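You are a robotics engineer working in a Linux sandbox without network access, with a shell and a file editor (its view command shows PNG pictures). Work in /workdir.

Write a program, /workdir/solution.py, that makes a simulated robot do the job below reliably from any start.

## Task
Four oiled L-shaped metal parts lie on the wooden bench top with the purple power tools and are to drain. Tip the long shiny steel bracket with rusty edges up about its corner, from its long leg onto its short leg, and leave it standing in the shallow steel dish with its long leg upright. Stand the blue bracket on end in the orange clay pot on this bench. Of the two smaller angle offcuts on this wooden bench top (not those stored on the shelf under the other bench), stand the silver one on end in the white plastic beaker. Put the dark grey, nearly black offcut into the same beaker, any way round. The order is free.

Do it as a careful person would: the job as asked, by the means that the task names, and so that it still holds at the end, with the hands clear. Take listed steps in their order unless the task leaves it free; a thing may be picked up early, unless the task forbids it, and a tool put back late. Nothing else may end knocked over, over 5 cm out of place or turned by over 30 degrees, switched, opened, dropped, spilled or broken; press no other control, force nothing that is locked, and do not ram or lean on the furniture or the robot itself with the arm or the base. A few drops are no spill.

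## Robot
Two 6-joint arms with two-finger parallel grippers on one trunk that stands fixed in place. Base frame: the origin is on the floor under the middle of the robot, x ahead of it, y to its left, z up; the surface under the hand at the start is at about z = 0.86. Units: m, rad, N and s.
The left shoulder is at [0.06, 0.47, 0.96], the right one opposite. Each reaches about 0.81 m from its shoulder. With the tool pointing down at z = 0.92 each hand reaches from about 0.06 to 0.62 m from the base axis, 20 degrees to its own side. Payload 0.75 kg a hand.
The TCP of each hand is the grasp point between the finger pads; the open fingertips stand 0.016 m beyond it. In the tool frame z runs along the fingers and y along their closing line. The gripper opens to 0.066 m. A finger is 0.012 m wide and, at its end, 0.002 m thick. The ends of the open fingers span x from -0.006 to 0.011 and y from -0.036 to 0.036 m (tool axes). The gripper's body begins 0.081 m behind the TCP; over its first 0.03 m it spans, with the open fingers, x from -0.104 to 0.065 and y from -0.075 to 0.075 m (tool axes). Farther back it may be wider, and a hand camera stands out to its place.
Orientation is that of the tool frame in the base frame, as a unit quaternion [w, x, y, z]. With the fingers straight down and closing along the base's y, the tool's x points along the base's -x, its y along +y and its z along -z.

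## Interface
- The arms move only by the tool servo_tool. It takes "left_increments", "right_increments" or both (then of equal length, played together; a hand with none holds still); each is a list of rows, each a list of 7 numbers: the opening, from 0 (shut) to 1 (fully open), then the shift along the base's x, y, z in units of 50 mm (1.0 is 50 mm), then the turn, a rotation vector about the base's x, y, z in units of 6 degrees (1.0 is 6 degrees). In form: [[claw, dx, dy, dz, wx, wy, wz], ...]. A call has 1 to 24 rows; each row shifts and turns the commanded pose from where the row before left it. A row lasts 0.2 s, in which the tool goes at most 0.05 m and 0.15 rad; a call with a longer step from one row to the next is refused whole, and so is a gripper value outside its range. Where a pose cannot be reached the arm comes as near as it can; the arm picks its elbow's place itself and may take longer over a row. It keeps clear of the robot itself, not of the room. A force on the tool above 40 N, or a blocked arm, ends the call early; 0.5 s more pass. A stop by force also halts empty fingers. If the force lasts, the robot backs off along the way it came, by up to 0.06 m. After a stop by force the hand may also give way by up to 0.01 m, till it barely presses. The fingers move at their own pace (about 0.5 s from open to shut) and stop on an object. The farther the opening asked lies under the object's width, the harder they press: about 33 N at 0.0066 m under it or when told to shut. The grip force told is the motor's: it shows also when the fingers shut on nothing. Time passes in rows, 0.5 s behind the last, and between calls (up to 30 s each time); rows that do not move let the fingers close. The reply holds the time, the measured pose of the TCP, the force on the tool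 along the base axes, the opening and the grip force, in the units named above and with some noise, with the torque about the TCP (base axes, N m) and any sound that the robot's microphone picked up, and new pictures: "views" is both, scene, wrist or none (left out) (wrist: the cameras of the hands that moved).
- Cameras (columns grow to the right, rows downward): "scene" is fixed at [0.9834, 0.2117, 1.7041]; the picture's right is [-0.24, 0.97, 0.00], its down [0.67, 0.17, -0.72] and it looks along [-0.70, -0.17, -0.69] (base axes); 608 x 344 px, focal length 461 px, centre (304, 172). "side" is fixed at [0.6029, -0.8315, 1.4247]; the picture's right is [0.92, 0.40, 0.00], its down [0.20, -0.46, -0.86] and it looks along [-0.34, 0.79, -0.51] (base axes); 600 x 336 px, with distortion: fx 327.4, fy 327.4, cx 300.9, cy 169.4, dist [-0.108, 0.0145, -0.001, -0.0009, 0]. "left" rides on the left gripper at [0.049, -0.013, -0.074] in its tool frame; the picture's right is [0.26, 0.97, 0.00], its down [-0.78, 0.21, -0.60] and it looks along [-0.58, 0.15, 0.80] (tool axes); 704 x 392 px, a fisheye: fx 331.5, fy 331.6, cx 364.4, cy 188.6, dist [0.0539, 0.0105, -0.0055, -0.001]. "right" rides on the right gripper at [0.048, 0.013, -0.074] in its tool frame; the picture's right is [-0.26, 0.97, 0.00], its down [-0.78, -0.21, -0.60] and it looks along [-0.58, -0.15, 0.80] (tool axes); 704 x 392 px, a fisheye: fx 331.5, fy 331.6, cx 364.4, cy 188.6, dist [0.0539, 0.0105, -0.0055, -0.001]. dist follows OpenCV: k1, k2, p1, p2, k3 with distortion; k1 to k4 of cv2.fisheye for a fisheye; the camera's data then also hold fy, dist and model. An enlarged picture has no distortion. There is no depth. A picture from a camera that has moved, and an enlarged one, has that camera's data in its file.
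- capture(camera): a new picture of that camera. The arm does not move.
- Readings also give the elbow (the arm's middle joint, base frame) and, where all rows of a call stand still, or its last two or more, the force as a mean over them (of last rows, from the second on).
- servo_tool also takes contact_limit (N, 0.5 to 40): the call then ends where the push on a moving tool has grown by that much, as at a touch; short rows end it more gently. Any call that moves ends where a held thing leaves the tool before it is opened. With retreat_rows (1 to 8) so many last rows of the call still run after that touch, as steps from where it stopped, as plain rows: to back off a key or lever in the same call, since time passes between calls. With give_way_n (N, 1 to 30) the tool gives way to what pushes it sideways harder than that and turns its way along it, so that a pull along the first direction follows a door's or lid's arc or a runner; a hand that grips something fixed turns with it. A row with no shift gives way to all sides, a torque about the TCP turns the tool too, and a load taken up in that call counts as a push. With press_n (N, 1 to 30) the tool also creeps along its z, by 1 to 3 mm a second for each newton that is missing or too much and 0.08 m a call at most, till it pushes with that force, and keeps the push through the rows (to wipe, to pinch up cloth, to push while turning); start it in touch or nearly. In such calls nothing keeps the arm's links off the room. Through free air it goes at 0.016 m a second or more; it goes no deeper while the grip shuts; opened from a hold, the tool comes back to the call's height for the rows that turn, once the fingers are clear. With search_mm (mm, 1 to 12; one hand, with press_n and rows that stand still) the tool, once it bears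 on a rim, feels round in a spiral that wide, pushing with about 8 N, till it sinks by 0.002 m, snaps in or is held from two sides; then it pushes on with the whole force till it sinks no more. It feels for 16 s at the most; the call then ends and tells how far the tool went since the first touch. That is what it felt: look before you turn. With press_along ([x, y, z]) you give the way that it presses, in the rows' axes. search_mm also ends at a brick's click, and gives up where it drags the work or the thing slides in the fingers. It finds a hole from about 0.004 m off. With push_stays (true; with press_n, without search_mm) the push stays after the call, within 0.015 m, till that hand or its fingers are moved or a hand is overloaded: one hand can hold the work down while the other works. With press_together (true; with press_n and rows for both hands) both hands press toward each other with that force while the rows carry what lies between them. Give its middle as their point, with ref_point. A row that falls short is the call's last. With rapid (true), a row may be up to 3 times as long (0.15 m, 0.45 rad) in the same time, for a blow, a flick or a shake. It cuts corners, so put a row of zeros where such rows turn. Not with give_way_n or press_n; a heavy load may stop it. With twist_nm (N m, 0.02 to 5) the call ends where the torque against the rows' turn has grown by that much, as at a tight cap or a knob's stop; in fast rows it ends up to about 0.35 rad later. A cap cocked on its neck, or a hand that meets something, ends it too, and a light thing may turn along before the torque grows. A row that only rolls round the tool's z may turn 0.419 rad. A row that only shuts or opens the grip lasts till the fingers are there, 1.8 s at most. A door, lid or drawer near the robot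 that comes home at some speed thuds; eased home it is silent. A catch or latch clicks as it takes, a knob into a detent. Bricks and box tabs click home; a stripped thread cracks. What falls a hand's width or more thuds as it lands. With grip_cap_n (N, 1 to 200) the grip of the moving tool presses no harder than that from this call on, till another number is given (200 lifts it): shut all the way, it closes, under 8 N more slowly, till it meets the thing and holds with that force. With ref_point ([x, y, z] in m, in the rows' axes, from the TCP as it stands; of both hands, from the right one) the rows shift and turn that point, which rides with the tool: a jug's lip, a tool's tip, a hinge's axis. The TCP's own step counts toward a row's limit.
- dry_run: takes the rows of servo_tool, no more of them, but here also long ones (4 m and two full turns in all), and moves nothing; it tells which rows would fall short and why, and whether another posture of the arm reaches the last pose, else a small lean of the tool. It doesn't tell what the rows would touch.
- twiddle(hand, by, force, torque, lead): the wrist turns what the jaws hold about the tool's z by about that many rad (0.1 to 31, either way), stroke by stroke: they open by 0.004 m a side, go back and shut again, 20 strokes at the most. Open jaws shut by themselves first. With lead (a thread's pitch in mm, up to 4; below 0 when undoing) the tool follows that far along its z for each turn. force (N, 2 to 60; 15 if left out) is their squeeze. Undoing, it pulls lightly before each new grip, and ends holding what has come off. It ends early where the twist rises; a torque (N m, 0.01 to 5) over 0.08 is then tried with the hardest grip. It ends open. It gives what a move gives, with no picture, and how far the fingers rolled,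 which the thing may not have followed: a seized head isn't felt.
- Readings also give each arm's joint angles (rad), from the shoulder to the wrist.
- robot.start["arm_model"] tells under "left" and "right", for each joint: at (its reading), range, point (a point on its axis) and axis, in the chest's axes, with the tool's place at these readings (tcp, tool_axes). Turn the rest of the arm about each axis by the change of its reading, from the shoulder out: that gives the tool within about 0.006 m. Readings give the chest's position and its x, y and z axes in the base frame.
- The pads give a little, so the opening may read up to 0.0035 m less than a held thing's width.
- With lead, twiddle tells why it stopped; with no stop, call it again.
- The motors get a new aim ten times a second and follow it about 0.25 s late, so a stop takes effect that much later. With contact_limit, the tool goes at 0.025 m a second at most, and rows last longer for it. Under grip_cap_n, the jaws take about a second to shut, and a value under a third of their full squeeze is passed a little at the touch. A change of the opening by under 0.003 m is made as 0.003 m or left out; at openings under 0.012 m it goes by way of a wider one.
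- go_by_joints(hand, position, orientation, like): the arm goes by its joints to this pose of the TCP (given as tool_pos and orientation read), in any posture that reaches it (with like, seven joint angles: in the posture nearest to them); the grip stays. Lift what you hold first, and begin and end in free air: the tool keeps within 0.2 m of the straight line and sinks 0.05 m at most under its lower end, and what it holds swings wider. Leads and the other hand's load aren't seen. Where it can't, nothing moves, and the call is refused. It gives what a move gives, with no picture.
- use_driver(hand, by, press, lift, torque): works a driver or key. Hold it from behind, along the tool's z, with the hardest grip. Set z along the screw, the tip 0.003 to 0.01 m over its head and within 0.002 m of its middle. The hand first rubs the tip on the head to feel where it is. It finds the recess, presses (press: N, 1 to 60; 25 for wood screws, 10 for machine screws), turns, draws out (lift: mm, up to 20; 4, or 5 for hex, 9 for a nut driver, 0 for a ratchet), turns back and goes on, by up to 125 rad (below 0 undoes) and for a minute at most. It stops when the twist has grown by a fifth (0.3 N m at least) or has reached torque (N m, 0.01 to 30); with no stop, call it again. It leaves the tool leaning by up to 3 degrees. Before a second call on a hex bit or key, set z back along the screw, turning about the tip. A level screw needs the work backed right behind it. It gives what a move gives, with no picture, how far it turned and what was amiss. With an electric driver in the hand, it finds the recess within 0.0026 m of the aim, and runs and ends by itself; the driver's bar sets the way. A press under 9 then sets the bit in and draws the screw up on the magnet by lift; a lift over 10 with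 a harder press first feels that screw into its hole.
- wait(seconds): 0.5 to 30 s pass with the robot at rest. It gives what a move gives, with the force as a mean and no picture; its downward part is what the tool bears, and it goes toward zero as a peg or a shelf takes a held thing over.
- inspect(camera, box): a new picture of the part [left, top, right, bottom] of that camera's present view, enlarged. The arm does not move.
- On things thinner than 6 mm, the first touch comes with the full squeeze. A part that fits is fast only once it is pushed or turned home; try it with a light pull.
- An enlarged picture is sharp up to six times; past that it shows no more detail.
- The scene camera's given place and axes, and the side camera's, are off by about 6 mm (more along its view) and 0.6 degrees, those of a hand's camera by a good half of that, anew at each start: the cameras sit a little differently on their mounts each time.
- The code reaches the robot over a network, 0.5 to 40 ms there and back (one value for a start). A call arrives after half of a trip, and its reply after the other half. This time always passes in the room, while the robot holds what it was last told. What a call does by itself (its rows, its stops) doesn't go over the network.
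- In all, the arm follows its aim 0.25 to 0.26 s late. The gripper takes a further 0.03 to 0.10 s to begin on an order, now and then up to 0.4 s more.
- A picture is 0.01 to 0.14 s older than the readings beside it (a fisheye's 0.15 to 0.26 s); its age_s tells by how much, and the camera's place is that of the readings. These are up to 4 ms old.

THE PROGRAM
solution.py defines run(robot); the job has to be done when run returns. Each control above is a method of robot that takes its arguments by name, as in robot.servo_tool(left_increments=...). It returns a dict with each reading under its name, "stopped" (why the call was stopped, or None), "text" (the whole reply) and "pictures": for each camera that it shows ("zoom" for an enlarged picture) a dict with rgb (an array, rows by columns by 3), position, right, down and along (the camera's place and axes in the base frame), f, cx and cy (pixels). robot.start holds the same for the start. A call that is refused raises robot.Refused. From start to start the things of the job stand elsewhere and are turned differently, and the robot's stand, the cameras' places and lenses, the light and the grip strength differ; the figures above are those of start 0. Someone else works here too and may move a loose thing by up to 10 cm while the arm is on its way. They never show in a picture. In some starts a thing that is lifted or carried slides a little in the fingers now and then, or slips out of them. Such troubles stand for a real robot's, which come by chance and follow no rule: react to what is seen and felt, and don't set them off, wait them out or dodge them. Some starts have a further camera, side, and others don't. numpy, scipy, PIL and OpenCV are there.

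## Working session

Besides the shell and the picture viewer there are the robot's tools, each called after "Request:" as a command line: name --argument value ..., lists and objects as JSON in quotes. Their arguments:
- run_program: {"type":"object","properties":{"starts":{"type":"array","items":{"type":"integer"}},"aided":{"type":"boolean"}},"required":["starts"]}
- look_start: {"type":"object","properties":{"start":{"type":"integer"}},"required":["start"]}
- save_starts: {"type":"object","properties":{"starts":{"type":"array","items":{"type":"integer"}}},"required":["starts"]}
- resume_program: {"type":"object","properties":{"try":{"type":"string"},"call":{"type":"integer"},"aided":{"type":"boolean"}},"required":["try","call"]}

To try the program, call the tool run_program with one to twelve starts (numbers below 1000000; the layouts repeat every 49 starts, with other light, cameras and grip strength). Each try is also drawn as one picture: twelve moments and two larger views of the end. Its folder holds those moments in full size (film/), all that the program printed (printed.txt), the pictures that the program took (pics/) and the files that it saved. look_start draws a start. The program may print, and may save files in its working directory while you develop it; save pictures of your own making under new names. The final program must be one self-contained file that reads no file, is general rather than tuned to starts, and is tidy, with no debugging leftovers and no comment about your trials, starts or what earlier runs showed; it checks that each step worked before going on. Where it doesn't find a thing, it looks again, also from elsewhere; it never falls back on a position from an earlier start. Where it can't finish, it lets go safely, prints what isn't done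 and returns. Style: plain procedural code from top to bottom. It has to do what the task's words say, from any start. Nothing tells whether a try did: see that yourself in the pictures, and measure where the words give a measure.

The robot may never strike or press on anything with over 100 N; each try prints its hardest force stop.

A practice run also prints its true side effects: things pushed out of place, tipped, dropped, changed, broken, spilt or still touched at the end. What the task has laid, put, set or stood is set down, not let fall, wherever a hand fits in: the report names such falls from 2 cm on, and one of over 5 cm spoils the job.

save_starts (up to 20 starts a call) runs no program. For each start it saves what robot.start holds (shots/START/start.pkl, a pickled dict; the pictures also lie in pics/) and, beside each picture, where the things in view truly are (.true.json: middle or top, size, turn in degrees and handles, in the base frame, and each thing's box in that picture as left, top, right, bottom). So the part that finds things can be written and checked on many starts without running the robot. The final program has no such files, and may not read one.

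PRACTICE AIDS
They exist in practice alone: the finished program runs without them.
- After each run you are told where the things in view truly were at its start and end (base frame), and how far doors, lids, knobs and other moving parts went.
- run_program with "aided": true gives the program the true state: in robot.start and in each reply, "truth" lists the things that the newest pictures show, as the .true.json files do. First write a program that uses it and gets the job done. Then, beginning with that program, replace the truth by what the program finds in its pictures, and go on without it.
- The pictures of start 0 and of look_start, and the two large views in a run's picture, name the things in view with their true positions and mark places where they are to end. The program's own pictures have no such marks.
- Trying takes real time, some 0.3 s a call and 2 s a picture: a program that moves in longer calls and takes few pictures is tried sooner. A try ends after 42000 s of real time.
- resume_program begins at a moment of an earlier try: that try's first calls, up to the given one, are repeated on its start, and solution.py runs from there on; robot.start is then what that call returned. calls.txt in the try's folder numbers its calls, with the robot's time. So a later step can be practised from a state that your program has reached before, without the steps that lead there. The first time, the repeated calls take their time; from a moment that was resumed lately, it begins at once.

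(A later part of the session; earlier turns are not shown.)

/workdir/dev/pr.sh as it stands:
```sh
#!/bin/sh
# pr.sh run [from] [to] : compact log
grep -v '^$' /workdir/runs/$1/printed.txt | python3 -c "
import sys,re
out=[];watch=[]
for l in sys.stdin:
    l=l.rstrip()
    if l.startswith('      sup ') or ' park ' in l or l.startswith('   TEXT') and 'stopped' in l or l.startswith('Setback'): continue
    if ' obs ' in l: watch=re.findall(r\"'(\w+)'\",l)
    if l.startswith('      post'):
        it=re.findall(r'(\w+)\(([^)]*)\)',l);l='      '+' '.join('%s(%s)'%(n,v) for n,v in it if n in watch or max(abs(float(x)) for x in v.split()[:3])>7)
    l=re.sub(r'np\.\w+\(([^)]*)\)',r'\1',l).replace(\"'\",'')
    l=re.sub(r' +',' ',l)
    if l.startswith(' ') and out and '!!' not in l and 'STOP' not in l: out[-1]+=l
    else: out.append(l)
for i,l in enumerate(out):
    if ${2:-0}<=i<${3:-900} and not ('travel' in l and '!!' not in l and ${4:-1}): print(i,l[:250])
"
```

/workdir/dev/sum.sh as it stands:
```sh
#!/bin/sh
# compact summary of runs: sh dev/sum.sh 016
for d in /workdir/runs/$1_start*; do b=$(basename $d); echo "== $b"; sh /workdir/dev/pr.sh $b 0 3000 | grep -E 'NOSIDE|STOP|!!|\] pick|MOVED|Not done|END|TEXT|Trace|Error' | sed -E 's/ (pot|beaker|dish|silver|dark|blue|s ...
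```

Request:
run_program --starts '[161,166,171,172,173,174,175,176,177,178,179,180]' --aided true

```text
start 161: the program ran to its end; ended at 390 s after 375 calls; force stops 0; side effects: none; picture: runs/023_start161/film.png
truly, at the start (base frame, m): gate bracket middle [0.438, -0.19, 0.885], turned -165.0 degrees; steel parts dish middle [0.528, -0.356, 0.876], turned 162.0 degrees; powder coated bracket middle [0.51, 0.04, 0.882], turned 109.0 degrees; clay pot middle [0.535, 0.18, 0.906], turned -90.0 degrees; angle offcut middle [0.346, -0.006, 0.875], turned -121.0 degrees; plastic beaker middle [0.407, 0.286, 0.93], turned -180.0 degrees; angle offcut middle [0.435, 0.0, 0.875], turned -90.0 degrees; driver drill chuck middle [0.615, -0.135, 1.036], turned to 0.0 degrees (shut 0.0, open 360.0); sponge middle [0.615, 0.43, 0.878]
truly, at the end (base frame, m): gate bracket middle [0.529, -0.354, 0.944], turned -111.0 degrees; steel parts dish middle [0.528, -0.356, 0.876], turned 162.0 degrees; powder coated bracket middle [0.534, 0.178, 0.941], turned 108.0 degrees; clay pot middle [0.533, 0.18, 0.906], turned -90.0 degrees; angle offcut middle [0.424, 0.296, 0.944], turned 172.0 degrees; plastic beaker middle [0.407, 0.286, 0.93], turned -180.0 degrees; angle offcut middle [0.409, 0.263, 0.944], turned 172.0 degrees
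truly, parts that move: driver drill chuck turns from 0 (shut) to 360 (open) degrees: 0 at the start, 0 to 0 on the way, 0 at the end; bits drawer slides from 0 (shut) to 350 (open) mm: 0 at the start, 0 to 0 on the way, 0 at the end; driver drill trigger slides from 0 (shut) to 7 (open) mm: -0 at the start, -0 to -0 on the way, -0 at the end; heat gun trigger slides from 0 (shut) to 7 (open) mm: -0 at the start, -0 to -0 on the way, -0 at the end; middle batten screw slides from 0 (shut) to 20 (open) mm: 0 at the start, 0 to 0 on the way, 0 at the end; left batten screw slides from 0 (shut) to 20 (open) mm: 0 at the start, 0 to 0 on the way, 0 at the end; right batten screw slides from 0 (shut) to 20 (open) mm: 20 at the start, 20 to 20 on the way, 20 at the end; pack H release button slides from 0 (shut) to 3 (open) mm: -0 at the start, -0 to -0 on the way, -0 at the end

start 166: the program ran to its end; ended at 604 s after 538 calls; force stops 0; side effects: none; picture: runs/023_start166/film.png
truly, at the start (base frame, m): gate bracket middle [0.637, -0.138, 0.885], turned -100.0 degrees; steel parts dish middle [0.479, -0.317, 0.876], turned 174.0 degrees; powder coated bracket middle [0.629, 0.081, 0.882], turned -110.0 degrees; clay pot middle [0.635, 0.23, 0.906], turned -90.0 degrees; angle offcut middle [0.456, 0.014, 0.875], turned 106.0 degrees; plastic beaker middle [0.451, 0.268, 0.93], turned -2.0 degrees; angle offcut middle [0.535, 0.05, 0.875], turned -90.0 degrees
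truly, at the end (base frame, m): gate bracket middle [0.48, -0.316, 0.944], turned -127.0 degrees; steel parts dish middle [0.479, -0.317, 0.876], turned 174.0 degrees; powder coated bracket middle [0.635, 0.23, 0.94], turned 69.0 degrees; clay pot middle [0.635, 0.23, 0.906], turned -90.0 degrees; angle offcut middle [0.465, 0.253, 0.944], turned 11.0 degrees; plastic beaker middle [0.451, 0.268, 0.93], turned -2.0 degrees; angle offcut middle [0.465, 0.276, 0.944], turned -169.0 degrees
truly, parts that move: driver drill chuck turns from 0 (shut) to 360 (open) degrees: 0 at the start, 0 to 0 on the way, 0 at the end; heat gun trigger slides from 0 (shut) to 7 (open) mm: -0 at the start, -0 to -0 on the way, -0 at the end; pack H release button slides from 0 (shut) to 3 (open) mm: -0 at the start, -0 to -0 on the way, -0 at the end; right batten screw slides from 0 (shut) to 20 (open) mm: 20 at the start, 20 to 20 on the way, 20 at the end; left batten screw slides from 0 (shut) to 20 (open) mm: 0 at the start, 0 to 0 on the way, 0 at the end; middle batten screw slides from 0 (shut) to 20 (open) mm: 0 at the start, 0 to 0 on the way, 0 at the end; trimmer spares drawer slides from 0 (shut) to 350 (open) mm: 0 at the start, 0 to 0 on the way, 0 at the end; pack B release button slides from 0 (shut) to 3 (open) mm: -0 at the start, -0 to -0 on the way, -0 at the end

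start 171: the program ran to its end; ended at 414 s after 305 calls; force stops 0; side effects: none; picture: runs/023_start171/film.png
truly, at the start (base frame, m): gate bracket middle [0.471, -0.241, 0.885], turned 70.0 degrees; steel parts dish middle [0.463, -0.431, 0.876], turned 31.0 degrees; powder coated bracket middle [0.494, 0.001, 0.882], turned 98.0 degrees; clay pot middle [0.544, 0.252, 0.906], turned 76.0 degrees; angle offcut middle [0.344, -0.018, 0.875], turned -105.0 degrees; plastic beaker middle [0.384, 0.233, 0.93], turned 77.0 degrees; angle offcut middle [0.429, 0.115, 0.875], turned -175.0 degrees; driver drill chuck middle [0.615, -0.086, 1.036], turned to 0.0 degrees (shut 0.0, open 360.0); sponge middle [0.615, 0.48, 0.878]
truly, at the end (base frame, m): gate bracket middle [0.467, -0.432, 0.944], turned 58.0 degrees; steel parts dish middle [0.463, -0.431, 0.876], turned 31.0 degrees; powder coated bracket middle [0.551, 0.247, 0.929], turned 144.0 degrees; clay pot middle [0.544, 0.252, 0.906], turned 77.0 degrees; angle offcut middle [0.369, 0.248, 0.944], turned 96.0 degrees; plastic beaker middle [0.384, 0.233, 0.93], turned 77.0 degrees; angle offcut middle [0.389, 0.21, 0.944], turned -84.0 degrees; glue gun trigger middle [0.68, -0.65, 0.992], slid to -0.0 (shut 0.0, open 0.007)
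truly, parts that move: driver drill chuck turns from 0 (shut) to 360 (open) degrees: 0 at the start, 0 to 0 on the way, 0 at the end; heat gun trigger slides from 0 (shut) to 7 (open) mm: -0 at the start, -0 to -0 on the way, -0 at the end; driver drill trigger slides from 0 (shut) to 7 (open) mm: -0 at the start, -0 to -0 on the way, -0 at the end; pack G release button slides from 0 (shut) to 3 (open) mm: -0 at the start, -0 to -0 on the way, -0 at the end; pack H release button slides from 0 (shut) to 3 (open) mm: -0 at the start, -0 to -0 on the way, -0 at the end; right batten screw slides from 0 (shut) to 20 (open) mm: 20 at the start, 20 to 20 on the way, 20 at the end; glue gun trigger slides from 0 (shut) to 7 (open) mm: -0 at the start, -0 to -0 on the way, -0 at the end; left batten screw slides from 0 (shut) to 20 (open) mm: 0 at the start, 0 to 0 on the way, 0 at the end

start 172: the program ran to its end; ended at 528 s after 480 calls; force stops 0; side effects: none; picture: runs/023_start172/film.png
truly, at the start (base frame, m): gate bracket middle [0.44, -0.107, 0.885], turned 172.0 degrees; steel parts dish middle [0.458, -0.326, 0.876], turned -174.0 degrees; powder coated bracket middle [0.578, 0.061, 0.882], turned -103.0 degrees; clay pot middle [0.589, 0.283, 0.906], turned 177.0 degrees; angle offcut middle [0.398, 0.104, 0.875], turned -99.0 degrees; plastic beaker middle [0.434, 0.328, 0.93], turned 56.0 degrees; angle offcut middle [0.491, 0.114, 0.875], turned 88.0 degrees
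truly, at the end (base frame, m): gate bracket middle [0.457, -0.325, 0.944], turned 146.0 degrees; steel parts dish middle [0.458, -0.326, 0.876], turned -174.0 degrees; powder coated bracket middle [0.588, 0.282, 0.941], turned 59.0 degrees; clay pot middle [0.589, 0.283, 0.906], turned 177.0 degrees; angle offcut middle [0.451, 0.34, 0.944], turned 158.0 degrees; plastic beaker middle [0.435, 0.328, 0.93], turned 56.0 degrees; angle offcut middle [0.45, 0.31, 0.944], turned 158.0 degrees
truly, parts that move: driver drill chuck turns from 0 (shut) to 360 (open) degrees: 0 at the start, 0 to 0 on the way, 0 at the end; left batten screw slides from 0 (shut) to 20 (open) mm: 0 at the start, 0 to 0 on the way, 0 at the end; heat gun trigger slides from 0 (shut) to 7 (open) mm: -0 at the start, -0 to -0 on the way, -0 at the end; pack H release button slides from 0 (shut) to 3 (open) mm: -0 at the start, -0 to -0 on the way, -0 at the end; driver drill trigger slides from 0 (shut) to 7 (open) mm: -0 at the start, -0 to -0 on the way, -0 at the end; right batten screw slides from 0 (shut) to 20 (open) mm: 20 at the start, 20 to 20 on the way, 20 at the end; driver drill direction slider slides from 0 (shut) to 6 (open) mm: 0 at the start, 0 to 0 on the way, 0 at the end; middle batten screw slides from 0 (shut) to 20 (open) mm: 0 at the start, 0 to 0 on the way, 0 at the end

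start 173: the program ran to its end; ended at 633 s after 564 calls; force stops 0; side effects: none; picture: runs/023_start173/film.png
truly, at the start (base frame, m): gate bracket middle [0.574, -0.116, 0.885], turned 167.0 degrees; steel parts dish middle [0.541, -0.325, 0.876], turned 66.0 degrees; powder coated bracket middle [0.557, 0.114, 0.882], turned -82.0 degrees; clay pot middle [0.586, 0.33, 0.906], turned 30.0 degrees; angle offcut middle [0.391, 0.089, 0.875], turned 90.0 degrees; plastic beaker middle [0.423, 0.317, 0.93], turned 16.0 degrees; angle offcut middle [0.457, 0.111, 0.875], turned -88.0 degrees
truly, at the end (base frame, m): gate bracket middle [0.54, -0.327, 0.944], turned 145.0 degrees; steel parts dish middle [0.541, -0.325, 0.876], turned 66.0 degrees; powder coated bracket middle [0.587, 0.329, 0.938], turned 93.0 degrees; clay pot middle [0.586, 0.33, 0.906], turned 29.0 degrees; angle offcut middle [0.426, 0.292, 0.944], turned -123.0 degrees; plastic beaker middle [0.424, 0.317, 0.93], turned 16.0 degrees; angle offcut middle [0.439, 0.334, 0.944], turned -123.0 degrees
truly, parts that move: driver drill chuck turns from 0 (shut) to 360 (open) degrees: 0 at the start, 0 to 0 on the way, 0 at the end; heat gun trigger slides from 0 (shut) to 7 (open) mm: -0 at the start, -0 to -0 on the way, -0 at the end; pack H release button slides from 0 (shut) to 3 (open) mm: -0 at the start, -0 to -0 on the way, -0 at the end; driver drill trigger slides from 0 (shut) to 7 (open) mm: -0 at the start, -0 to -0 on the way, -0 at the end; bits drawer slides from 0 (shut) to 350 (open) mm: 0 at the start, 0 to 0 on the way, 0 at the end; right batten screw slides from 0 (shut) to 20 (open) mm: 20 at the start, 20 to 20 on the way, 20 at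 the end; driver drill direction slider slides from 0 (shut) to 6 (open) mm: 0 at the start, 0 to 0 on the way, 0 at the end; left batten screw slides from 0 (shut) to 20 (open) mm: 0 at the start, 0 to 0 on the way, 0 at the end

start 174: the program ran to its end; ended at 457 s after 428 calls; force stops 0; side effects: none; picture: runs/023_start174/film.png
truly, at the start (base frame, m): gate bracket middle [0.39, -0.136, 0.885], turned -10.0 degrees; steel parts dish middle [0.373, -0.334, 0.876], turned 61.0 degrees; powder coated bracket middle [0.413, 0.093, 0.882], turned 121.0 degrees; clay pot middle [0.418, 0.272, 0.906], turned 169.0 degrees; angle offcut middle [0.252, 0.014, 0.875], turned -62.0 degrees; plastic beaker middle [0.255, 0.227, 0.93], turned 61.0 degrees; angle offcut middle [0.335, 0.05, 0.875], turned -90.0 degrees; driver drill chuck middle [0.515, -0.086, 1.036], turned to 0.0 degrees (shut 0.0, open 360.0); heat gun trigger middle [0.55, -0.29, 0.992], slid to -0.0 (shut 0.0, open 0.007); left batten screw middle [0.515, 0.14, 0.904], slid to 0.0 (shut 0.0, open 0.02); driver drill trigger middle [0.61, -0.12, 0.994], slid to -0.0 (shut 0.0, open 0.007); middle batten screw middle [0.515, 0.07, 0.904], slid to 0.0 (shut 0.0, open 0.02); heat gun middle [0.555, -0.291, 0.99], turned -10.0 degrees; driver drill middle [0.612, -0.121, 0.987], turned -20.0 degrees; pack H release button middle [0.532, -0.287, 0.881], slid to -0.0 (shut 0.0, open 0.003); pack G release button middle [0.593, -0.114, 0.881], slid to -0.0 (shut 0.0, open 0.003)
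truly, at the end (base frame, m): gate bracket middle [0.373, -0.334, 0.944], turned -12.0 degrees; steel parts dish middle [0.373, -0.334, 0.876], turned 61.0 degrees; powder coated bracket middle [0.416, 0.27, 0.938], turned 38.0 degrees; clay pot middle [0.418, 0.272, 0.906], turned 169.0 degrees; angle offcut middle [0.275, 0.223, 0.944], turned 112.0 degrees; plastic beaker middle [0.255, 0.227, 0.93], turned 61.0 degrees; angle offcut middle [0.238, 0.208, 0.944], turned 112.0 degrees; glue gun trigger middle [0.58, -0.65, 0.992], slid to -0.0 (shut 0.0, open 0.007); glue gun switch middle [0.62, -0.652, 1.077], turned to -25.0 degrees (shut -25.0, open 25.0); glue gun middle [0.61, -0.648, 0.987], turned 5.0 degrees; sponge middle [0.515, 0.48, 0.878]; spare trimmer guard middle [0.508, 0.67, 0.873], turned -90.0 degrees; heat gun trigger middle [0.55, -0.29, 0.992], slid to -0.0 (shut 0.0, open 0.007); spliced cable piece middle [0.55, -0.48, 0.864], turned -87.0 degrees; heat gun middle [0.555, -0.291, 0.99], turned -10.0 degrees; pack J release button middle [0.562, -0.652, 0.881], slid to -0.0 (shut 0.0, open 0.003)
truly, parts that move: driver drill chuck turns from 0 (shut) to 360 (open) degrees: 0 at the start, 0 to 0 on the way, 0 at the end; heat gun trigger slides from 0 (shut) to 7 (open) mm: -0 at the start, -0 to -0 on the way, -0 at the end; left batten screw slides from 0 (shut) to 20 (open) mm: 0 at the start, 0 to 0 on the way, 0 at the end; driver drill trigger slides from 0 (shut) to 7 (open) mm: -0 at the start, -0 to -0 on the way, -0 at the end; middle batten screw slides from 0 (shut) to 20 (open) mm: 0 at the start, 0 to 0 on the way, 0 at the end; pack H release button slides from 0 (shut) to 3 (open) mm: -0 at the start, -0 to -0 on the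 way, -0 at the end; pack G release button slides from 0 (shut) to 3 (open) mm: -0 at the start, -0 to -0 on the way, -0 at the end; bits drawer slides from 0 (shut) to 350 (open) mm: 0 at the start, 0 to 0 on the way, 0 at the end

start 175: the program ran to its end; ended at 462 s after 438 calls; force stops 0; side effects: none; picture: runs/023_start175/film.png
truly, at the start (base frame, m): gate bracket middle [0.556, -0.022, 0.885], turned -28.0 degrees; steel parts dish middle [0.556, -0.346, 0.876], turned -177.0 degrees; powder coated bracket middle [0.587, 0.128, 0.882], turned 110.0 degrees; clay pot middle [0.581, 0.35, 0.906], turned -116.0 degrees; angle offcut middle [0.397, 0.015, 0.875], turned -120.0 degrees; plastic beaker middle [0.423, 0.364, 0.93], turned 83.0 degrees; angle offcut middle [0.41, 0.156, 0.875], turned 179.0 degrees
truly, at the end (base frame, m): gate bracket middle [0.556, -0.344, 0.944], turned -107.0 degrees; steel parts dish middle [0.556, -0.346, 0.876], turned -178.0 degrees; powder coated bracket middle [0.582, 0.349, 0.931], turned 117.0 degrees; clay pot middle [0.581, 0.351, 0.906], turned -116.0 degrees; angle offcut middle [0.437, 0.374, 0.944], turned 159.0 degrees; plastic beaker middle [0.423, 0.364, 0.93], turned 83.0 degrees; angle offcut middle [0.44, 0.355, 0.944], turned -21.0 degrees
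truly, parts that move: driver drill chuck turns from 0 (shut) to 360 (open) degrees: 0 at the start, 0 to 0 on the way, 0 at the end; driver drill trigger slides from 0 (shut) to 7 (open) mm: -0 at the start, -0 to -0 on the way, -0 at the end; bits drawer slides from 0 (shut) to 350 (open) mm: 0 at the start, 0 to 0 on the way, 0 at the end; right batten screw slides from 0 (shut) to 20 (open) mm: 20 at the start, 20 to 20 on the way, 20 at the end; pack H release button slides from 0 (shut) to 3 (open) mm: -0 at the start, -0 to -0 on the way, -0 at the end; driver drill direction slider slides from 0 (shut) to 6 (open) mm: 0 at the start, 0 to 0 on the way, 0 at the end; heat gun trigger slides from 0 (shut) to 7 (open) mm: -0 at the start, -0 to -0 on the way, -0 at the end; left batten screw slides from 0 (shut) to 20 (open) mm: 0 at the start, 0 to 0 on the way, 0 at the end

start 176: the program ran to its end; ended at 563 s after 512 calls; force stops 0; side effects: none; picture: runs/023_start176/film.png
truly, at the start (base frame, m): gate bracket middle [0.287, -0.254, 0.885], turned 89.0 degrees; steel parts dish middle [0.431, -0.257, 0.876], turned -68.0 degrees; powder coated bracket middle [0.426, 0.092, 0.882], turned 114.0 degrees; clay pot middle [0.417, 0.285, 0.906], turned 178.0 degrees; angle offcut middle [0.259, 0.03, 0.875], turned -88.0 degrees; plastic beaker middle [0.282, 0.222, 0.93], turned 179.0 degrees; angle offcut middle [0.335, 0.05, 0.875], turned -90.0 degrees; heat gun trigger middle [0.55, -0.29, 0.992], slid to -0.0 (shut 0.0, open 0.007); driver drill chuck middle [0.515, -0.085, 1.036], turned to 0.0 degrees (shut 0.0, open 360.0); heat gun middle [0.555, -0.291, 0.99], turned -10.0 degrees; glue gun trigger middle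 [0.58, -0.65, 0.992], slid to -0.0 (shut 0.0, open 0.007); glue gun switch middle [0.62, -0.652, 1.077], turned to -25.0 degrees (shut -25.0, open 25.0); left batten screw middle [0.515, 0.14, 0.904], slid to 0.0 (shut 0.0, open 0.02); middle batten screw middle [0.515, 0.07, 0.904], slid to 0.0 (shut 0.0, open 0.02); spliced cable piece middle [0.55, -0.48, 0.864], turned -87.0 degrees; glue gun middle [0.61, -0.647, 0.987], turned 5.0 degrees
truly, at the end (base frame, m): gate bracket middle [0.431, -0.257, 0.944], turned -10.0 degrees; steel parts dish middle [0.431, -0.257, 0.876], turned -68.0 degrees; powder coated bracket middle [0.415, 0.282, 0.928], turned 79.0 degrees; clay pot middle [0.417, 0.291, 0.906], turned 171.0 degrees; angle offcut middle [0.28, 0.196, 0.944], turned -176.0 degrees; plastic beaker middle [0.282, 0.222, 0.93], turned 179.0 degrees; angle offcut middle [0.303, 0.218, 0.944], turned -176.0 degrees; glue gun trigger middle [0.58, -0.65, 0.992], slid to -0.0 (shut 0.0, open 0.007); glue gun switch middle [0.62, -0.652, 1.077], turned to -25.0 degrees (shut -25.0, open 25.0); sponge middle [0.515, 0.48, 0.878]; glue gun middle [0.61, -0.647, 0.987], turned 5.0 degrees; spare trimmer guard middle [0.507, 0.67, 0.873], turned -90.0 degrees; heat gun trigger middle [0.55, -0.29, 0.992], slid to -0.0 (shut 0.0, open 0.007); spliced cable piece middle [0.55, -0.48, 0.864], turned -87.0 degrees; heat gun middle [0.555, -0.291, 0.99], turned -10.0 degrees; pack J release button middle [0.562, -0.652, 0.881], slid to -0.0 (shut 0.0, open 0.003)
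truly, parts that move: heat gun trigger slides from 0 (shut) to 7 (open) mm: -0 at the start, -0 to -0 on the way, -0 at the end; driver drill chuck turns from 0 (shut) to 360 (open) degrees: 0 at the start, 0 to 0 on the way, 0 at the end; glue gun trigger slides from 0 (shut) to 7 (open) mm: -0 at the start, -0 to -0 on the way, -0 at the end; glue gun switch turns from -25 (shut) to 25 (open) degrees: -25 at the start, -25 to -25 on the way, -25 at the end; left batten screw slides from 0 (shut) to 20 (open) mm: 0 at the start, 0 to 0 on the way, 0 at the end; middle batten screw slides from 0 (shut) to 20 (open) mm: 0 at the start, 0 to 0 on the way, 0 at the end; pack J release button slides from 0 (shut) to 3 (open) mm: -0 at the start, -0 to -0 on the way, -0 at the end; right batten screw slides from 0 (shut) to 20 (open) mm: 20 at the start, 20 to 20 on the way, 20 at the end

start 177: the program ran to its end; ended at 497 s after 428 calls; force stops 0; side effects: none; picture: runs/023_start177/film.png
truly, at the start (base frame, m): gate bracket middle [0.563, -0.199, 0.885], turned -161.0 degrees; steel parts dish middle [0.455, -0.35, 0.876], turned -152.0 degrees; powder coated bracket middle [0.571, 0.045, 0.882], turned -5.0 degrees; clay pot middle [0.579, 0.255, 0.906], turned 90.0 degrees; angle offcut middle [0.389, -0.09, 0.875], turned -63.0 degrees; plastic beaker middle [0.422, 0.279, 0.93], turned 73.0 degrees; angle offcut middle [0.539, -0.06, 0.875], turned -10.0 degrees; driver drill chuck middle [0.665, -0.135, 1.036], turned to 0.0 degrees (shut 0.0, open 360.0)
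truly, at the end (base frame, m): gate bracket middle [0.455, -0.349, 0.944], turned 169.0 degrees; steel parts dish middle [0.455, -0.35, 0.876], turned -152.0 degrees; powder coated bracket middle [0.58, 0.255, 0.941], turned 84.0 degrees; clay pot middle [0.58, 0.256, 0.906], turned 90.0 degrees; angle offcut middle [0.439, 0.29, 0.944], turned 143.0 degrees; plastic beaker middle [0.423, 0.279, 0.93], turned 73.0 degrees; angle offcut middle [0.424, 0.256, 0.944], turned 143.0 degrees
truly, parts that move: driver drill chuck turns from 0 (shut) to 360 (open) degrees: 0 at the start, 0 to 0 on the way, 0 at the end; middle batten screw slides from 0 (shut) to 20 (open) mm: 0 at the start, 0 to 0 on the way, 0 at the end; heat gun trigger slides from 0 (shut) to 7 (open) mm: -0 at the start, -0 to -0 on the way, -0 at the end; bits drawer slides from 0 (shut) to 350 (open) mm: 0 at the start, 0 to 0 on the way, 0 at the end; driver drill trigger slides from 0 (shut) to 7 (open) mm: -0 at the start, -0 to -0 on the way, -0 at the end; left batten screw slides from 0 (shut) to 20 (open) mm: 0 at the start, 0 to 0 on the way, 0 at the end; driver drill direction slider slides from 0 (shut) to 6 (open) mm: 0 at the start, 0 to 0 on the way, 0 at the end; right batten screw slides from 0 (shut) to 20 (open) mm: 20 at the start, 20 to 20 on the way, 20 at the end

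start 178: the program ran to its end; ended at 519 s after 451 calls; force stops 0; side effects: none; picture: runs/023_start178/film.png
truly, at the start (base frame, m): gate bracket middle [0.469, -0.148, 0.885], turned -166.0 degrees; steel parts dish middle [0.515, -0.398, 0.876], turned -32.0 degrees; powder coated bracket middle [0.526, 0.028, 0.882], turned 45.0 degrees; clay pot middle [0.535, 0.23, 0.906], turned -90.0 degrees; angle offcut middle [0.317, 0.068, 0.875], turned 93.0 degrees; plastic beaker middle [0.391, 0.242, 0.93], turned 65.0 degrees; angle offcut middle [0.381, 0.025, 0.875], turned -89.0 degrees; heat gun trigger middle [0.65, -0.29, 0.992], slid to -0.0 (shut 0.0, open 0.007); driver drill chuck middle [0.615, -0.085, 1.036], turned to 0.0 degrees (shut 0.0, open 360.0); heat gun middle [0.655, -0.291, 0.99], turned -10.0 degrees
truly, at the end (base frame, m): gate bracket middle [0.516, -0.399, 0.944], turned 141.0 degrees; steel parts dish middle [0.515, -0.398, 0.876], turned -32.0 degrees; powder coated bracket middle [0.536, 0.231, 0.941], turned -104.0 degrees; clay pot middle [0.536, 0.23, 0.906], turned -90.0 degrees; angle offcut middle [0.392, 0.216, 0.944], turned -168.0 degrees; plastic beaker middle [0.392, 0.242, 0.93], turned 65.0 degrees; angle offcut middle [0.408, 0.255, 0.944], turned -168.0 degrees
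truly, parts that move: heat gun trigger slides from 0 (shut) to 7 (open) mm: -0 at the start, -0 to -0 on the way, -0 at the end; driver drill chuck turns from 0 (shut) to 360 (open) degrees: 0 at the start, 0 to 0 on the way, 0 at the end; bits drawer slides from 0 (shut) to 350 (open) mm: 0 at the start, 0 to 0 on the way, 0 at the end; middle batten screw slides from 0 (shut) to 20 (open) mm: 0 at the start, 0 to 0 on the way, 0 at the end; pack H release button slides from 0 (shut) to 3 (open) mm: -0 at the start, -0 to -0 on the way, -0 at the end; right batten screw slides from 0 (shut) to 20 (open) mm: 20 at the start, 20 to 20 on the way, 20 at the end; driver drill trigger slides from 0 (shut) to 7 (open) mm: -0 at the start, -0 to -0 on the way, -0 at the end; left batten screw slides from 0 (shut) to 20 (open) mm: 0 at the start, 0 to 0 on the way, 0 at the end

start 179: the program ran to its end; ended at 332 s after 306 calls; force stops 0; side effects: none; picture: runs/023_start179/film.png
truly, at the start (base frame, m): gate bracket middle [0.528, -0.114, 0.885], turned -178.0 degrees; steel parts dish middle [0.508, -0.375, 0.876], turned -132.0 degrees; powder coated bracket middle [0.555, 0.217, 0.882], turned 79.0 degrees; clay pot middle [0.575, 0.385, 0.906], turned 90.0 degrees; angle offcut middle [0.401, 0.109, 0.875], turned -110.0 degrees; plastic beaker middle [0.406, 0.355, 0.93], turned 3.0 degrees; angle offcut middle [0.485, 0.1, 0.875], turned -90.0 degrees
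truly, at the end (base frame, m): gate bracket middle [0.508, -0.374, 0.944], turned 149.0 degrees; steel parts dish middle [0.508, -0.375, 0.876], turned -132.0 degrees; powder coated bracket middle [0.576, 0.384, 0.941], turned 134.0 degrees; clay pot middle [0.575, 0.385, 0.906], turned 91.0 degrees; angle offcut middle [0.426, 0.334, 0.944], turned -143.0 degrees; plastic beaker middle [0.406, 0.355, 0.93], turned 3.0 degrees; angle offcut middle [0.423, 0.368, 0.944], turned -143.0 degrees
truly, parts that move: driver drill chuck turns from 0 (shut) to 360 (open) degrees: 0 at the start, 0 to 0 on the way, 0 at the end; heat gun trigger slides from 0 (shut) to 7 (open) mm: -0 at the start, -0 to -0 on the way, -0 at the end; driver drill trigger slides from 0 (shut) to 7 (open) mm: -0 at the start, -0 to -0 on the way, -0 at the end; bits drawer slides from 0 (shut) to 350 (open) mm: 0 at the start, 0 to 0 on the way, 0 at the end; right batten screw slides from 0 (shut) to 20 (open) mm: 20 at the start, 20 to 20 on the way, 20 at the end; pack H release button slides from 0 (shut) to 3 (open) mm: -0 at the start, -0 to -0 on the way, -0 at the end; driver drill direction slider slides from 0 (shut) to 6 (open) mm: 0 at the start, 0 to 0 on the way, 0 at the end; left batten screw slides from 0 (shut) to 20 (open) mm: 0 at the start, 0 to 0 on the way, 0 at the end

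start 180: the program ran to its end; ended at 498 s after 385 calls; force stops 0; side effects: none; picture: runs/023_start180/film.png
truly, at the start (base frame, m): gate bracket middle [0.525, -0.151, 0.885], turned 134.0 degrees; steel parts dish middle [0.612, -0.336, 0.876], turned -91.0 degrees; powder coated bracket middle [0.637, 0.218, 0.882], turned 63.0 degrees; clay pot middle [0.641, 0.402, 0.906], turned 119.0 degrees; angle offcut middle [0.465, 0.09, 0.875], turned -96.0 degrees; plastic beaker middle [0.457, 0.372, 0.93], turned 42.0 degrees; angle offcut middle [0.517, 0.19, 0.875], turned 89.0 degrees
truly, at the end (base frame, m): gate bracket middle [0.612, -0.339, 0.944], turned 129.0 degrees; steel parts dish middle [0.612, -0.336, 0.876], turned -91.0 degrees; powder coated bracket middle [0.641, 0.4, 0.94], turned 4.0 degrees; clay pot middle [0.642, 0.401, 0.906], turned 118.0 degrees; angle offcut middle [0.474, 0.383, 0.944], turned 154.0 degrees; plastic beaker middle [0.458, 0.372, 0.93], turned 42.0 degrees; angle offcut middle [0.475, 0.356, 0.944], turned 154.0 degrees
truly, parts that move: driver drill chuck turns from 0 (shut) to 360 (open) degrees: 0 at the start, 0 to 0 on the way, 0 at the end; heat gun trigger slides from 0 (shut) to 7 (open) mm: -0 at the start, -0 to -0 on the way, -0 at the end; pack H release button slides from 0 (shut) to 3 (open) mm: -0 at the start, -0 to -0 on the way, -0 at the end; left batten screw slides from 0 (shut) to 20 (open) mm: 0 at the start, 0 to 0 on the way, 0 at the end; middle batten screw slides from 0 (shut) to 20 (open) mm: 0 at the start, 0 to 0 on the way, 0 at the end; right batten screw slides from 0 (shut) to 20 (open) mm: 20 at the start, 20 to 20 on the way, 20 at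 the end; trimmer spares drawer slides from 0 (shut) to 350 (open) mm: 0 at the start, 0 to 0 on the way, 0 at the end; pack B release button slides from 0 (shut) to 3 (open) mm: -0 at the start, -0 to -0 on the way, -0 at the end
```

```bash
cd /workdir; cp dev/sol.py dev/sol_023.py; sh dev/sum.sh 023
```

```text
== 023_start161
12:stand silver l c2.2; 31:tip steel r c3.5; 56:stand dark l c4.1; 76:shift blue l c2.5; 91:tip blue l c1.7; 
130 END calls 375 t 389.7 real 691
== 023_start166
12:stand silver l c2.7; 
14 [31 t46] obs 4 [silver] MOVED [silver] 1.05/0.90
15  !! pick: the silver offcut isnt where it was
18:stand dark l c3.7; 37:shift silver l c4.7; 52:stand silver l c3.0; 71:shift steel r c6.4; 87:tip steel r c1.4; 
95  STOPPED call 264 stopped in row 8 (right hand): the held thing left the tool; 
96  !! tip_up: stopped in row 8 (right hand): the held thing left the tool; 
102:tip steel r c3.1; 126:shift blue l c13.7; 142:shift blue l c3.2; 157:tip blue l c2.5; 
196 END calls 538 t 603.7 real 1081
== 023_start171
0 NOSIDE
13:tip steel r c1.8; 38:stand dark l c2.3; 58:stand silver l c3.9; 77:shift blue l c2.7; 92:tip blue l c2.2; 
131 END calls 305 t 414.5 real 698
== 023_start172
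12:shift steel r c2.3; 29:tip steel r c1.1; 53:shift silver l c3.9; 69:stand silver l c2.4; 88:shift dark l c3.8; 103:stand dark l c2.4; 122:shift blue l c3.9; 137:tip blue l c3.0; 
176 END calls 480 t 528.0 real 926
== 023_start173
12:shift dark l c3.5; 27:stand dark l c2.2; 46:shift steel r c3.6; 63:tip steel r c1.0; 87:shift silver l c4.1; 103:stand silver l c2.5; 122:shift blue l c4.1; 137:tip blue l c2.2; 
145  STOPPED call 437 stopped in row 8 (left hand): the held thing left the tool; 
146  !! tip_up: stopped in row 8 (left hand): the held thing left the tool; 
152:tip blue l c2.5; 
186 [563 t627] obs 59 [beaker, silver, dark] MOVED [dark] 1.22/0.98 0.55/0.92 0.45/0.62 up 0 up 0
193 END calls 564 t 633.1 real 1136
== 023_start174
12:tip steel r c1.1; 37:stand silver l c4.1; 57:shift blue l c2.2; 72:tip blue l c1.2; 96:shift dark l c3.9; 111:stand dark l c2.7; 
145 END calls 428 t 456.6 real 843
== 023_start175
12:stand dark l c2.3; 31:stand silver l c2.5; 50:shift blue l c2.5; 65:tip blue l c1.4; 89:shift steel l c7.2; 105:tip steel r c2.5; 
144 END calls 438 t 461.6 real 822
== 023_start176
12:tip steel r c0.8; 
15 [26 t57] obs 4 [steel] MOVED [steel] 2.61/0.70 corner [261 -93 0]
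16  !! pick: the steel bracket isnt where it was
19:shift blue l c1.8; 35:tip blue l c1.3; 59:shift steel r c2.0; 76:tip steel r c0.8; 100:shift dark r c3.7; 115:stand dark l c2.4; 135:shift silver l c3.6; 150:stand silver l c2.4; 
184 END calls 512 t 562.6 real 1038
== 023_start177
12:stand silver l c2.7; 31:stand dark l c3.6; 50:tip steel r c4.3; 
53 [144 t187] obs 16 [steel] MOVED [steel] 0.84/0.95 corner [ 427 -272 0]
54  !! pick: the steel bracket isnt where it was
57:shift steel r c2.9; 
64  STOPPED call 164 stopped in row 7 (right hand): the held thing left the tool; 
70:shift steel r c3.2; 86:tip steel r c1.1; 110:shift blue l c5.1; 127:tip blue l c1.9; 
166 END calls 428 t 496.5 real 878
== 023_start178
12:tip steel r c1.3; 37:shift dark r c4.3; 52:stand dark l c2.3; 72:shift silver l c3.9; 87:stand silver l c2.4; 106:shift blue r c4.9; 123:tip blue l c1.8; 
163 END calls 451 t 519.0 real 915
== 023_start179
12:stand dark l c2.3; 31:tip blue l c3.0; 55:tip steel r c3.7; 80:stand silver l c3.7; 
115 END calls 306 t 332.2 real 582
== 023_start180
0 NOSIDE
9 [11 t23] obs 2 [] MOVED [dark]
13:stand silver l c2.3; 32:shift dark l c3.5; 47:stand dark l c2.6; 66:shift steel r c3.2; 83:tip steel r c0.7; 108:shift blue l c6.3; 124:tip blue l c2.9; 
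164 END calls 385 t 497.8 real 854
```

```bash
cd /workdir; sh dev/sum.sh 022 | grep -A14 -E 'start161|start166' | cut -c1-170; echo; sh dev/pr.sh 022_start161 0 45 0 | cut -c1-210
```

```text
== 022_start161
12:stand silver l c2.2; 
15  STOPPED call 23 stopped in row 4 (left hand): the force on the tool passed its limit at 42 N (the readings are from after the 
16  !! pick: stopped in row 4 (left hand): the force on the tool passed its limit at 42 N (the readings are from after the stop); 
19:stand silver l c2.7; 
21 [28 t41] obs 5 [silver] MOVED [beaker] 0.94/0.94
22  !! pick: no room for the fingers at the silver offcut
25:tip steel r c3.5; 50:shift silver r c3.8; 65:stand silver l c2.4; 85:shift dark r c4.2; 101:stand dark l c2.9; 121:shift blue l c9.1; 137:tip blue l c1.4; 
176 END calls 404 t 537.6 real 909
== 022_start162
12:tip steel r c1.4; 37:stand dark l c2.3; 57:stand silver l c2.2; 76:shift blue l c2.1; 91:tip blue l c1.3; 
130 END calls 286 t 341.3 real 588
== 022_start163
12:shift steel r c2.5; 29:tip steel r c0.8; 53:shift dark l c3.8; 69:stand dark l c2.3; 88:shift silver l c3.8; 103:stand silver l c2.8; 122:shift blue l c3.8; 137:tip bl
176 END calls 416 t 489.0 real 849
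--
== 022_start166
12:stand silver l c2.7; 31:stand dark l c4.6; 
42 [98 t134] obs 14 [dark, beaker] MOVED [dark] 0.43/0.73 1.16/0.98 up 12
43  !! stand_in_cup: cant line up with the beaker
57:shift blue l c5.3; 72:tip blue l c3.0; 
88  STOPPED call 215 stopped in row 8 (left hand): the held thing left the tool; 
89  !! travel: stopped in row 8 (left hand): the held thing left the tool; 
90  !! stand_in_cup: stopped in row 8 (left hand): the held thing left the tool; 
120:shift steel r c6.3; 136:tip steel r c1.3; 
191 Not done: the blue bracket standing in the clay pot
194 END calls 434 t 799.9 real 1458
== 022_start167
12:tip steel r c0.7; 
15 [24 t49] obs 4 [steel] MOVED [steel] 1.89/0.71 corner [ 328 -126 0]
37:shift blue l c2.7; 53:tip blue l c1.2; 

0 [0 t0] survey
1 [0 t0] travel left off [0.6 0.1 0.6] lag [0.6 0.1 0.6] w 0.0660 F [8.8, 2.4, 11.9] calls-> 1
2 [1 t8] travel right off [-0.7 0.8 -4.8] lag [-0.7 0.8 -4.8] w 0.0660 F [-1.3, 1.0, 3.5] calls-> 2
3 [5 t10] obs 0 [] cpu 1.2 
4 [5 t10] travel right off [ 2.1 -0.9 2.8] lag [ 2.1 -0.6 3.2] w 0.0660 F [18.8, 7.0, 6.5] calls-> 6
5 [9 t15] obs 1 [] cpu 0.9 
6 [9 t15] travel right off [-1.9 0.7 -0.4] lag [-0.6 0.2 -0.3] w 0.0660 F [9.0, -3.2, 12.4] calls-> 10
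7 [10 t20] travel left off [-0.8 1.8 -1.4] lag [-0.8 1.8 -1.4] w 0.0660 F [-14.0, 13.3, -12.4] calls-> 11
8 [14 t25] obs 2 [] cpu 1.2 
9 [14 t25] travel left off [ 0.8 -2.6 1.5] lag [ 0.9 -2. 1.6] w 0.0660 F [16.6, -7.3, 7.0] calls-> 15
10 [18 t29] obs 3 [] cpu 0.8 
11 [18 t29] next_plan cpu 0 {opening: 0.02}
12 [18 t29] pick stand silver left c2.2
13 [18 t29] travel left off [ 0.4 -6.9 17. ] lag [ 0.1 -6.5 17.2] w 0.0204 F [8.1, -9.8, 19.2] calls-> 19
14 [22 t35] obs 4 [silver] cpu 1.3 1.25/0.94 beaker(-3 106 -6) silver(-4 0 -0 y0)
15  STOPPED call 23 stopped in row 4 (left hand): the force on the tool passed its limit at 42 N (the readings are from after the stop); the commanded pose is now the measured one
16  !! pick: stopped in row 4 (left hand): the force on the tool passed its limit at 42 N (the readings are from after the stop); the commanded pose is now the measured one
17 [23 t37] get_clear
18 [24 t39] next_plan cpu 0 {opening: 0.03}
19 [24 t39] pick stand silver left c2.7
20 [24 t39] travel left off [ 2.2 -4.1 5.4] lag [ 2.2 -4.2 5.5] w 0.0303 F [5.1, -3.5, 11.3] calls-> 25
21 [28 t41] obs 5 [silver] MOVED [beaker] cpu 2.9 0.94/0.94 beaker(-3 2 1) silver(-4 0 -0 y0)
22  !! pick: no room for the fingers at the silver offcut
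23 [28 t41] get_clear
24 [29 t45] next_plan cpu 1 {opening: 0.062, slide: 0.0, facing: 1, first: -0.349, last: -0.873}
25 [29 t45] pick tip steel right c3.5
26 [29 t45] travel left off [1.8 0. 1.4] lag [2. 0. 1.5] w 0.0303 F [9.6, 2.5, 10.4] calls-> 31
27 [31 t53] travel right off [ 4.6 1. -1.9] lag [ 4.6 1. -1.9] w 0.0621 F [-9.5, -8.2, 1.4] calls-> 33
28 [36 t62] obs 6 [steel] cpu 0.9 1.40/0.83 steel(-5 0 0 y-1) corner [ 361 -210 0]
29 [37 t65] settle right off [-0.6 -0. 0.2] lag [-0.6 0.1 0.2] w 0.0621 F [2.1, 2.8, 6.2] calls-> 37
30 [40 t65] obs 7 [steel] cpu 2.8 0.93/0.71 steel(-5 -1 0 y-1) corner [ 361 -210 0]
31 [41 t69] settle right off [1.1 0.3 0.9] lag [1. 0.3 0.9] w 0.0621 F [2.9, 2.1, 6.3] calls-> 41
32 [41 t69] touch_down right off [ 0.8 -1.9 2.3] lag [-0.3 -2.2 1.1] w 0.0621 F [-3.4, -1.6, 7.5] calls-> 49
33 [50 t80] tip_up tip steel right c3.5
34 [54 t82] obs 8 [steel] cpu 1.1 1.35/0.76 steel(-4 0 0 t31/31) corner [ 355 -211 0] grip [140 0 4] up 59
35 [58 t86] obs 9 [steel] cpu 1.1 1.54/0.78 steel(-4 1 1 t62/62) corner [ 352 -211 0] grip [140 -1 4] up 28
36 [62 t93] obs 10 [steel] cpu 1.0 1.36/0.87 steel(-4 0 1 t90/90) corner [ 351 -210 0] grip [140 0 5] up 0
37 [67 t96] obs 11 [steel] cpu 1.1 1.71/0.88 steel(-4 0 0 t89/89) corner [ 347 -212 20] grip [140 0 5] up 1
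38 [67 t96] stand_in_cup tip steel right c3.5
39 [67 t96] travel right off [ 2.5 -0.3 3.2] lag [2.1 0.2 3.4] w 0.0396 F [1.9, -0.6, 4.3] calls-> 71
40 [74 t115] obs 12 [steel, dish] cpu 0.8 1.33/0.64 0.44/0.92 dish(-4 -1 -1) steel(-3 -2 1 t90/90) corner [ 544 -334 47] grip [140 0 4] up 1
41 [75 t117] settle right off [ 0.4 -0.1 -2. ] lag [ 0.4 -0.1 -2.1] w 0.0396 F [4.9, -1.1, 2.8] calls-> 75
42 [78 t117] obs 13 [steel, dish] cpu 0.9 1.31/0.66 0.41/0.92 dish(-4 -1 -1) steel(-4 -2 2 t90/90) corner [ 541 -333 37] grip [140 0 4] up 0
43 [79 t119] settle right off [-0.9 -0.3 0.4] lag [-0.9 -0.4 0.2] w 0.0396 F [3.3, -1.9, 2.1] calls-> 79
44 [79 t119] touch_down right off [0.9 2.4 0.8] lag [1.9 2.8 1. ] w 0.0396 F [-7.7, -1.4, -1.5] calls-> 89
```

```bash
cd /workdir; sh dev/pr.sh 023_start161 0 32 0 | cut -c1-210; grep -l "beaker isn't\|pot isn't\|dish isn't" runs/*/printed.txt
```

```text
0 [0 t0] survey
1 [0 t0] travel left off [ 0.5 -0.2 0.6] lag [ 0.5 -0.2 0.6] w 0.0660 F [7.2, 1.7, 9.5] calls-> 1
2 [1 t8] travel right off [-0.5 0.6 -1.7] lag [-0.5 0.6 -1.7] w 0.0660 F [1.1, 4.8, 9.1] calls-> 2
3 [5 t10] obs 0 [] cpu 1.2 
4 [5 t10] travel right off [ 2.7 -0.2 -0.4] lag [ 2.7 0.2 -0.1] w 0.0660 F [17.2, 5.3, 5.8] calls-> 6
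5 [9 t15] obs 1 [] cpu 0.7 
6 [9 t15] travel right off [-3.2 0. 0.1] lag [-2. -0.4 0.1] w 0.0660 F [10.4, -1.8, 12.0] calls-> 10
7 [10 t20] travel left off [ 0.5 1.8 -0.9] lag [ 0.5 1.8 -0.9] w 0.0660 F [-9.2, 9.9, -5.7] calls-> 11
8 [14 t24] obs 2 [] cpu 1.2 
9 [14 t24] travel left off [-0.2 -2.1 -2.5] lag [-0.2 -1.5 -2.4] w 0.0660 F [-1.7, 0.2, 2.1] calls-> 15
10 [18 t28] obs 3 [] cpu 1.0 
11 [18 t28] next_plan cpu 0 {opening: 0.02}
12 [18 t28] pick stand silver left c2.2
13 [18 t28] travel left off [ 2.1 -2.3 0.2] lag [ 1.9 -2.1 0.3] w 0.0204 F [5.2, -2.1, 5.2] calls-> 30
14 [33 t38] obs 4 [silver] cpu 1.0 1.25/0.94 silver(-4 0 -0 y0)
15 [34 t41] settle left off [-1.3 0.5 -0.6] lag [-1.4 0.5 -0.6] w 0.0204 F [4.4, -3.0, 5.9] calls-> 34
16 [37 t41] obs 5 [silver] cpu 0.8 1.27/0.93 silver(-4 0 -0 y0)
17 [38 t43] settle left off [-0.3 -0.5 -1.9] lag [-0.4 -0.5 -1.9] w 0.0204 F [-3.9, 3.7, 3.5] calls-> 39
18 [44 t48] obs 6 [silver] cpu 0.8 0.83/0.94 silver(-3 0 -0 y0 t1/1)
19 [44 t48] stand_in_cup stand silver left c2.2
20 [44 t48] travel left off [ 0.1 -3.3 -2. ] lag [-0.1 -2.3 -1.8] w 0.0021 F [2.4, -1.4, 5.5] calls-> 51
21 [54 t57] obs 7 [silver, beaker] cpu 0.6 0.26/0.88 1.11/0.95 beaker(-3 0 1) silver(-2 1 1 t89/89) up 1
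22 [55 t59] settle left off [-0.3 0.5 0.3] lag [-0.3 0.5 0.4] w 0.0021 F [11.2, -14.0, 8.9] calls-> 55
23 [58 t59] obs 8 [silver, beaker] cpu 0.6 0.26/0.82 1.12/0.95 beaker(-3 0 1) silver(-2 1 1 t90/90) up 0
24 [59 t64] settle left off [-1.2 -0.3 0.1] lag [-1.4 -0. -0.2] w 0.0021 F [-0.5, -1.9, -8.0] calls-> 63
25 [63 t67] touch_down left off [ 3.5 -1.6 -0.5] lag [ 4.7 -1.3 1. ] w 0.0021 F [-0.7, -1.3, 6.2] calls-> 73
26 [73 t76] let_go left
27 [78 t84] check_cup left beaker silver
28 [78 t84] travel left off [-0.2 -0.3 0.8] lag [-0.2 -0.3 0.9] w 0.0156 F [-14.0, 10.0, -10.4] calls-> 79
29 [83 t88] obs 9 [beaker, silver] cpu 0.6 1.51/0.97 0.56/0.77 beaker(-2 1 1) silver(-2 1 0 t91/90) up 1
30 [83 t88] next_plan cpu 1 {opening: 0.062, slide: 0.0, facing: 1, first: -0.349, last: -0.873}
31 [83 t88] pick tip steel right c3.5
```

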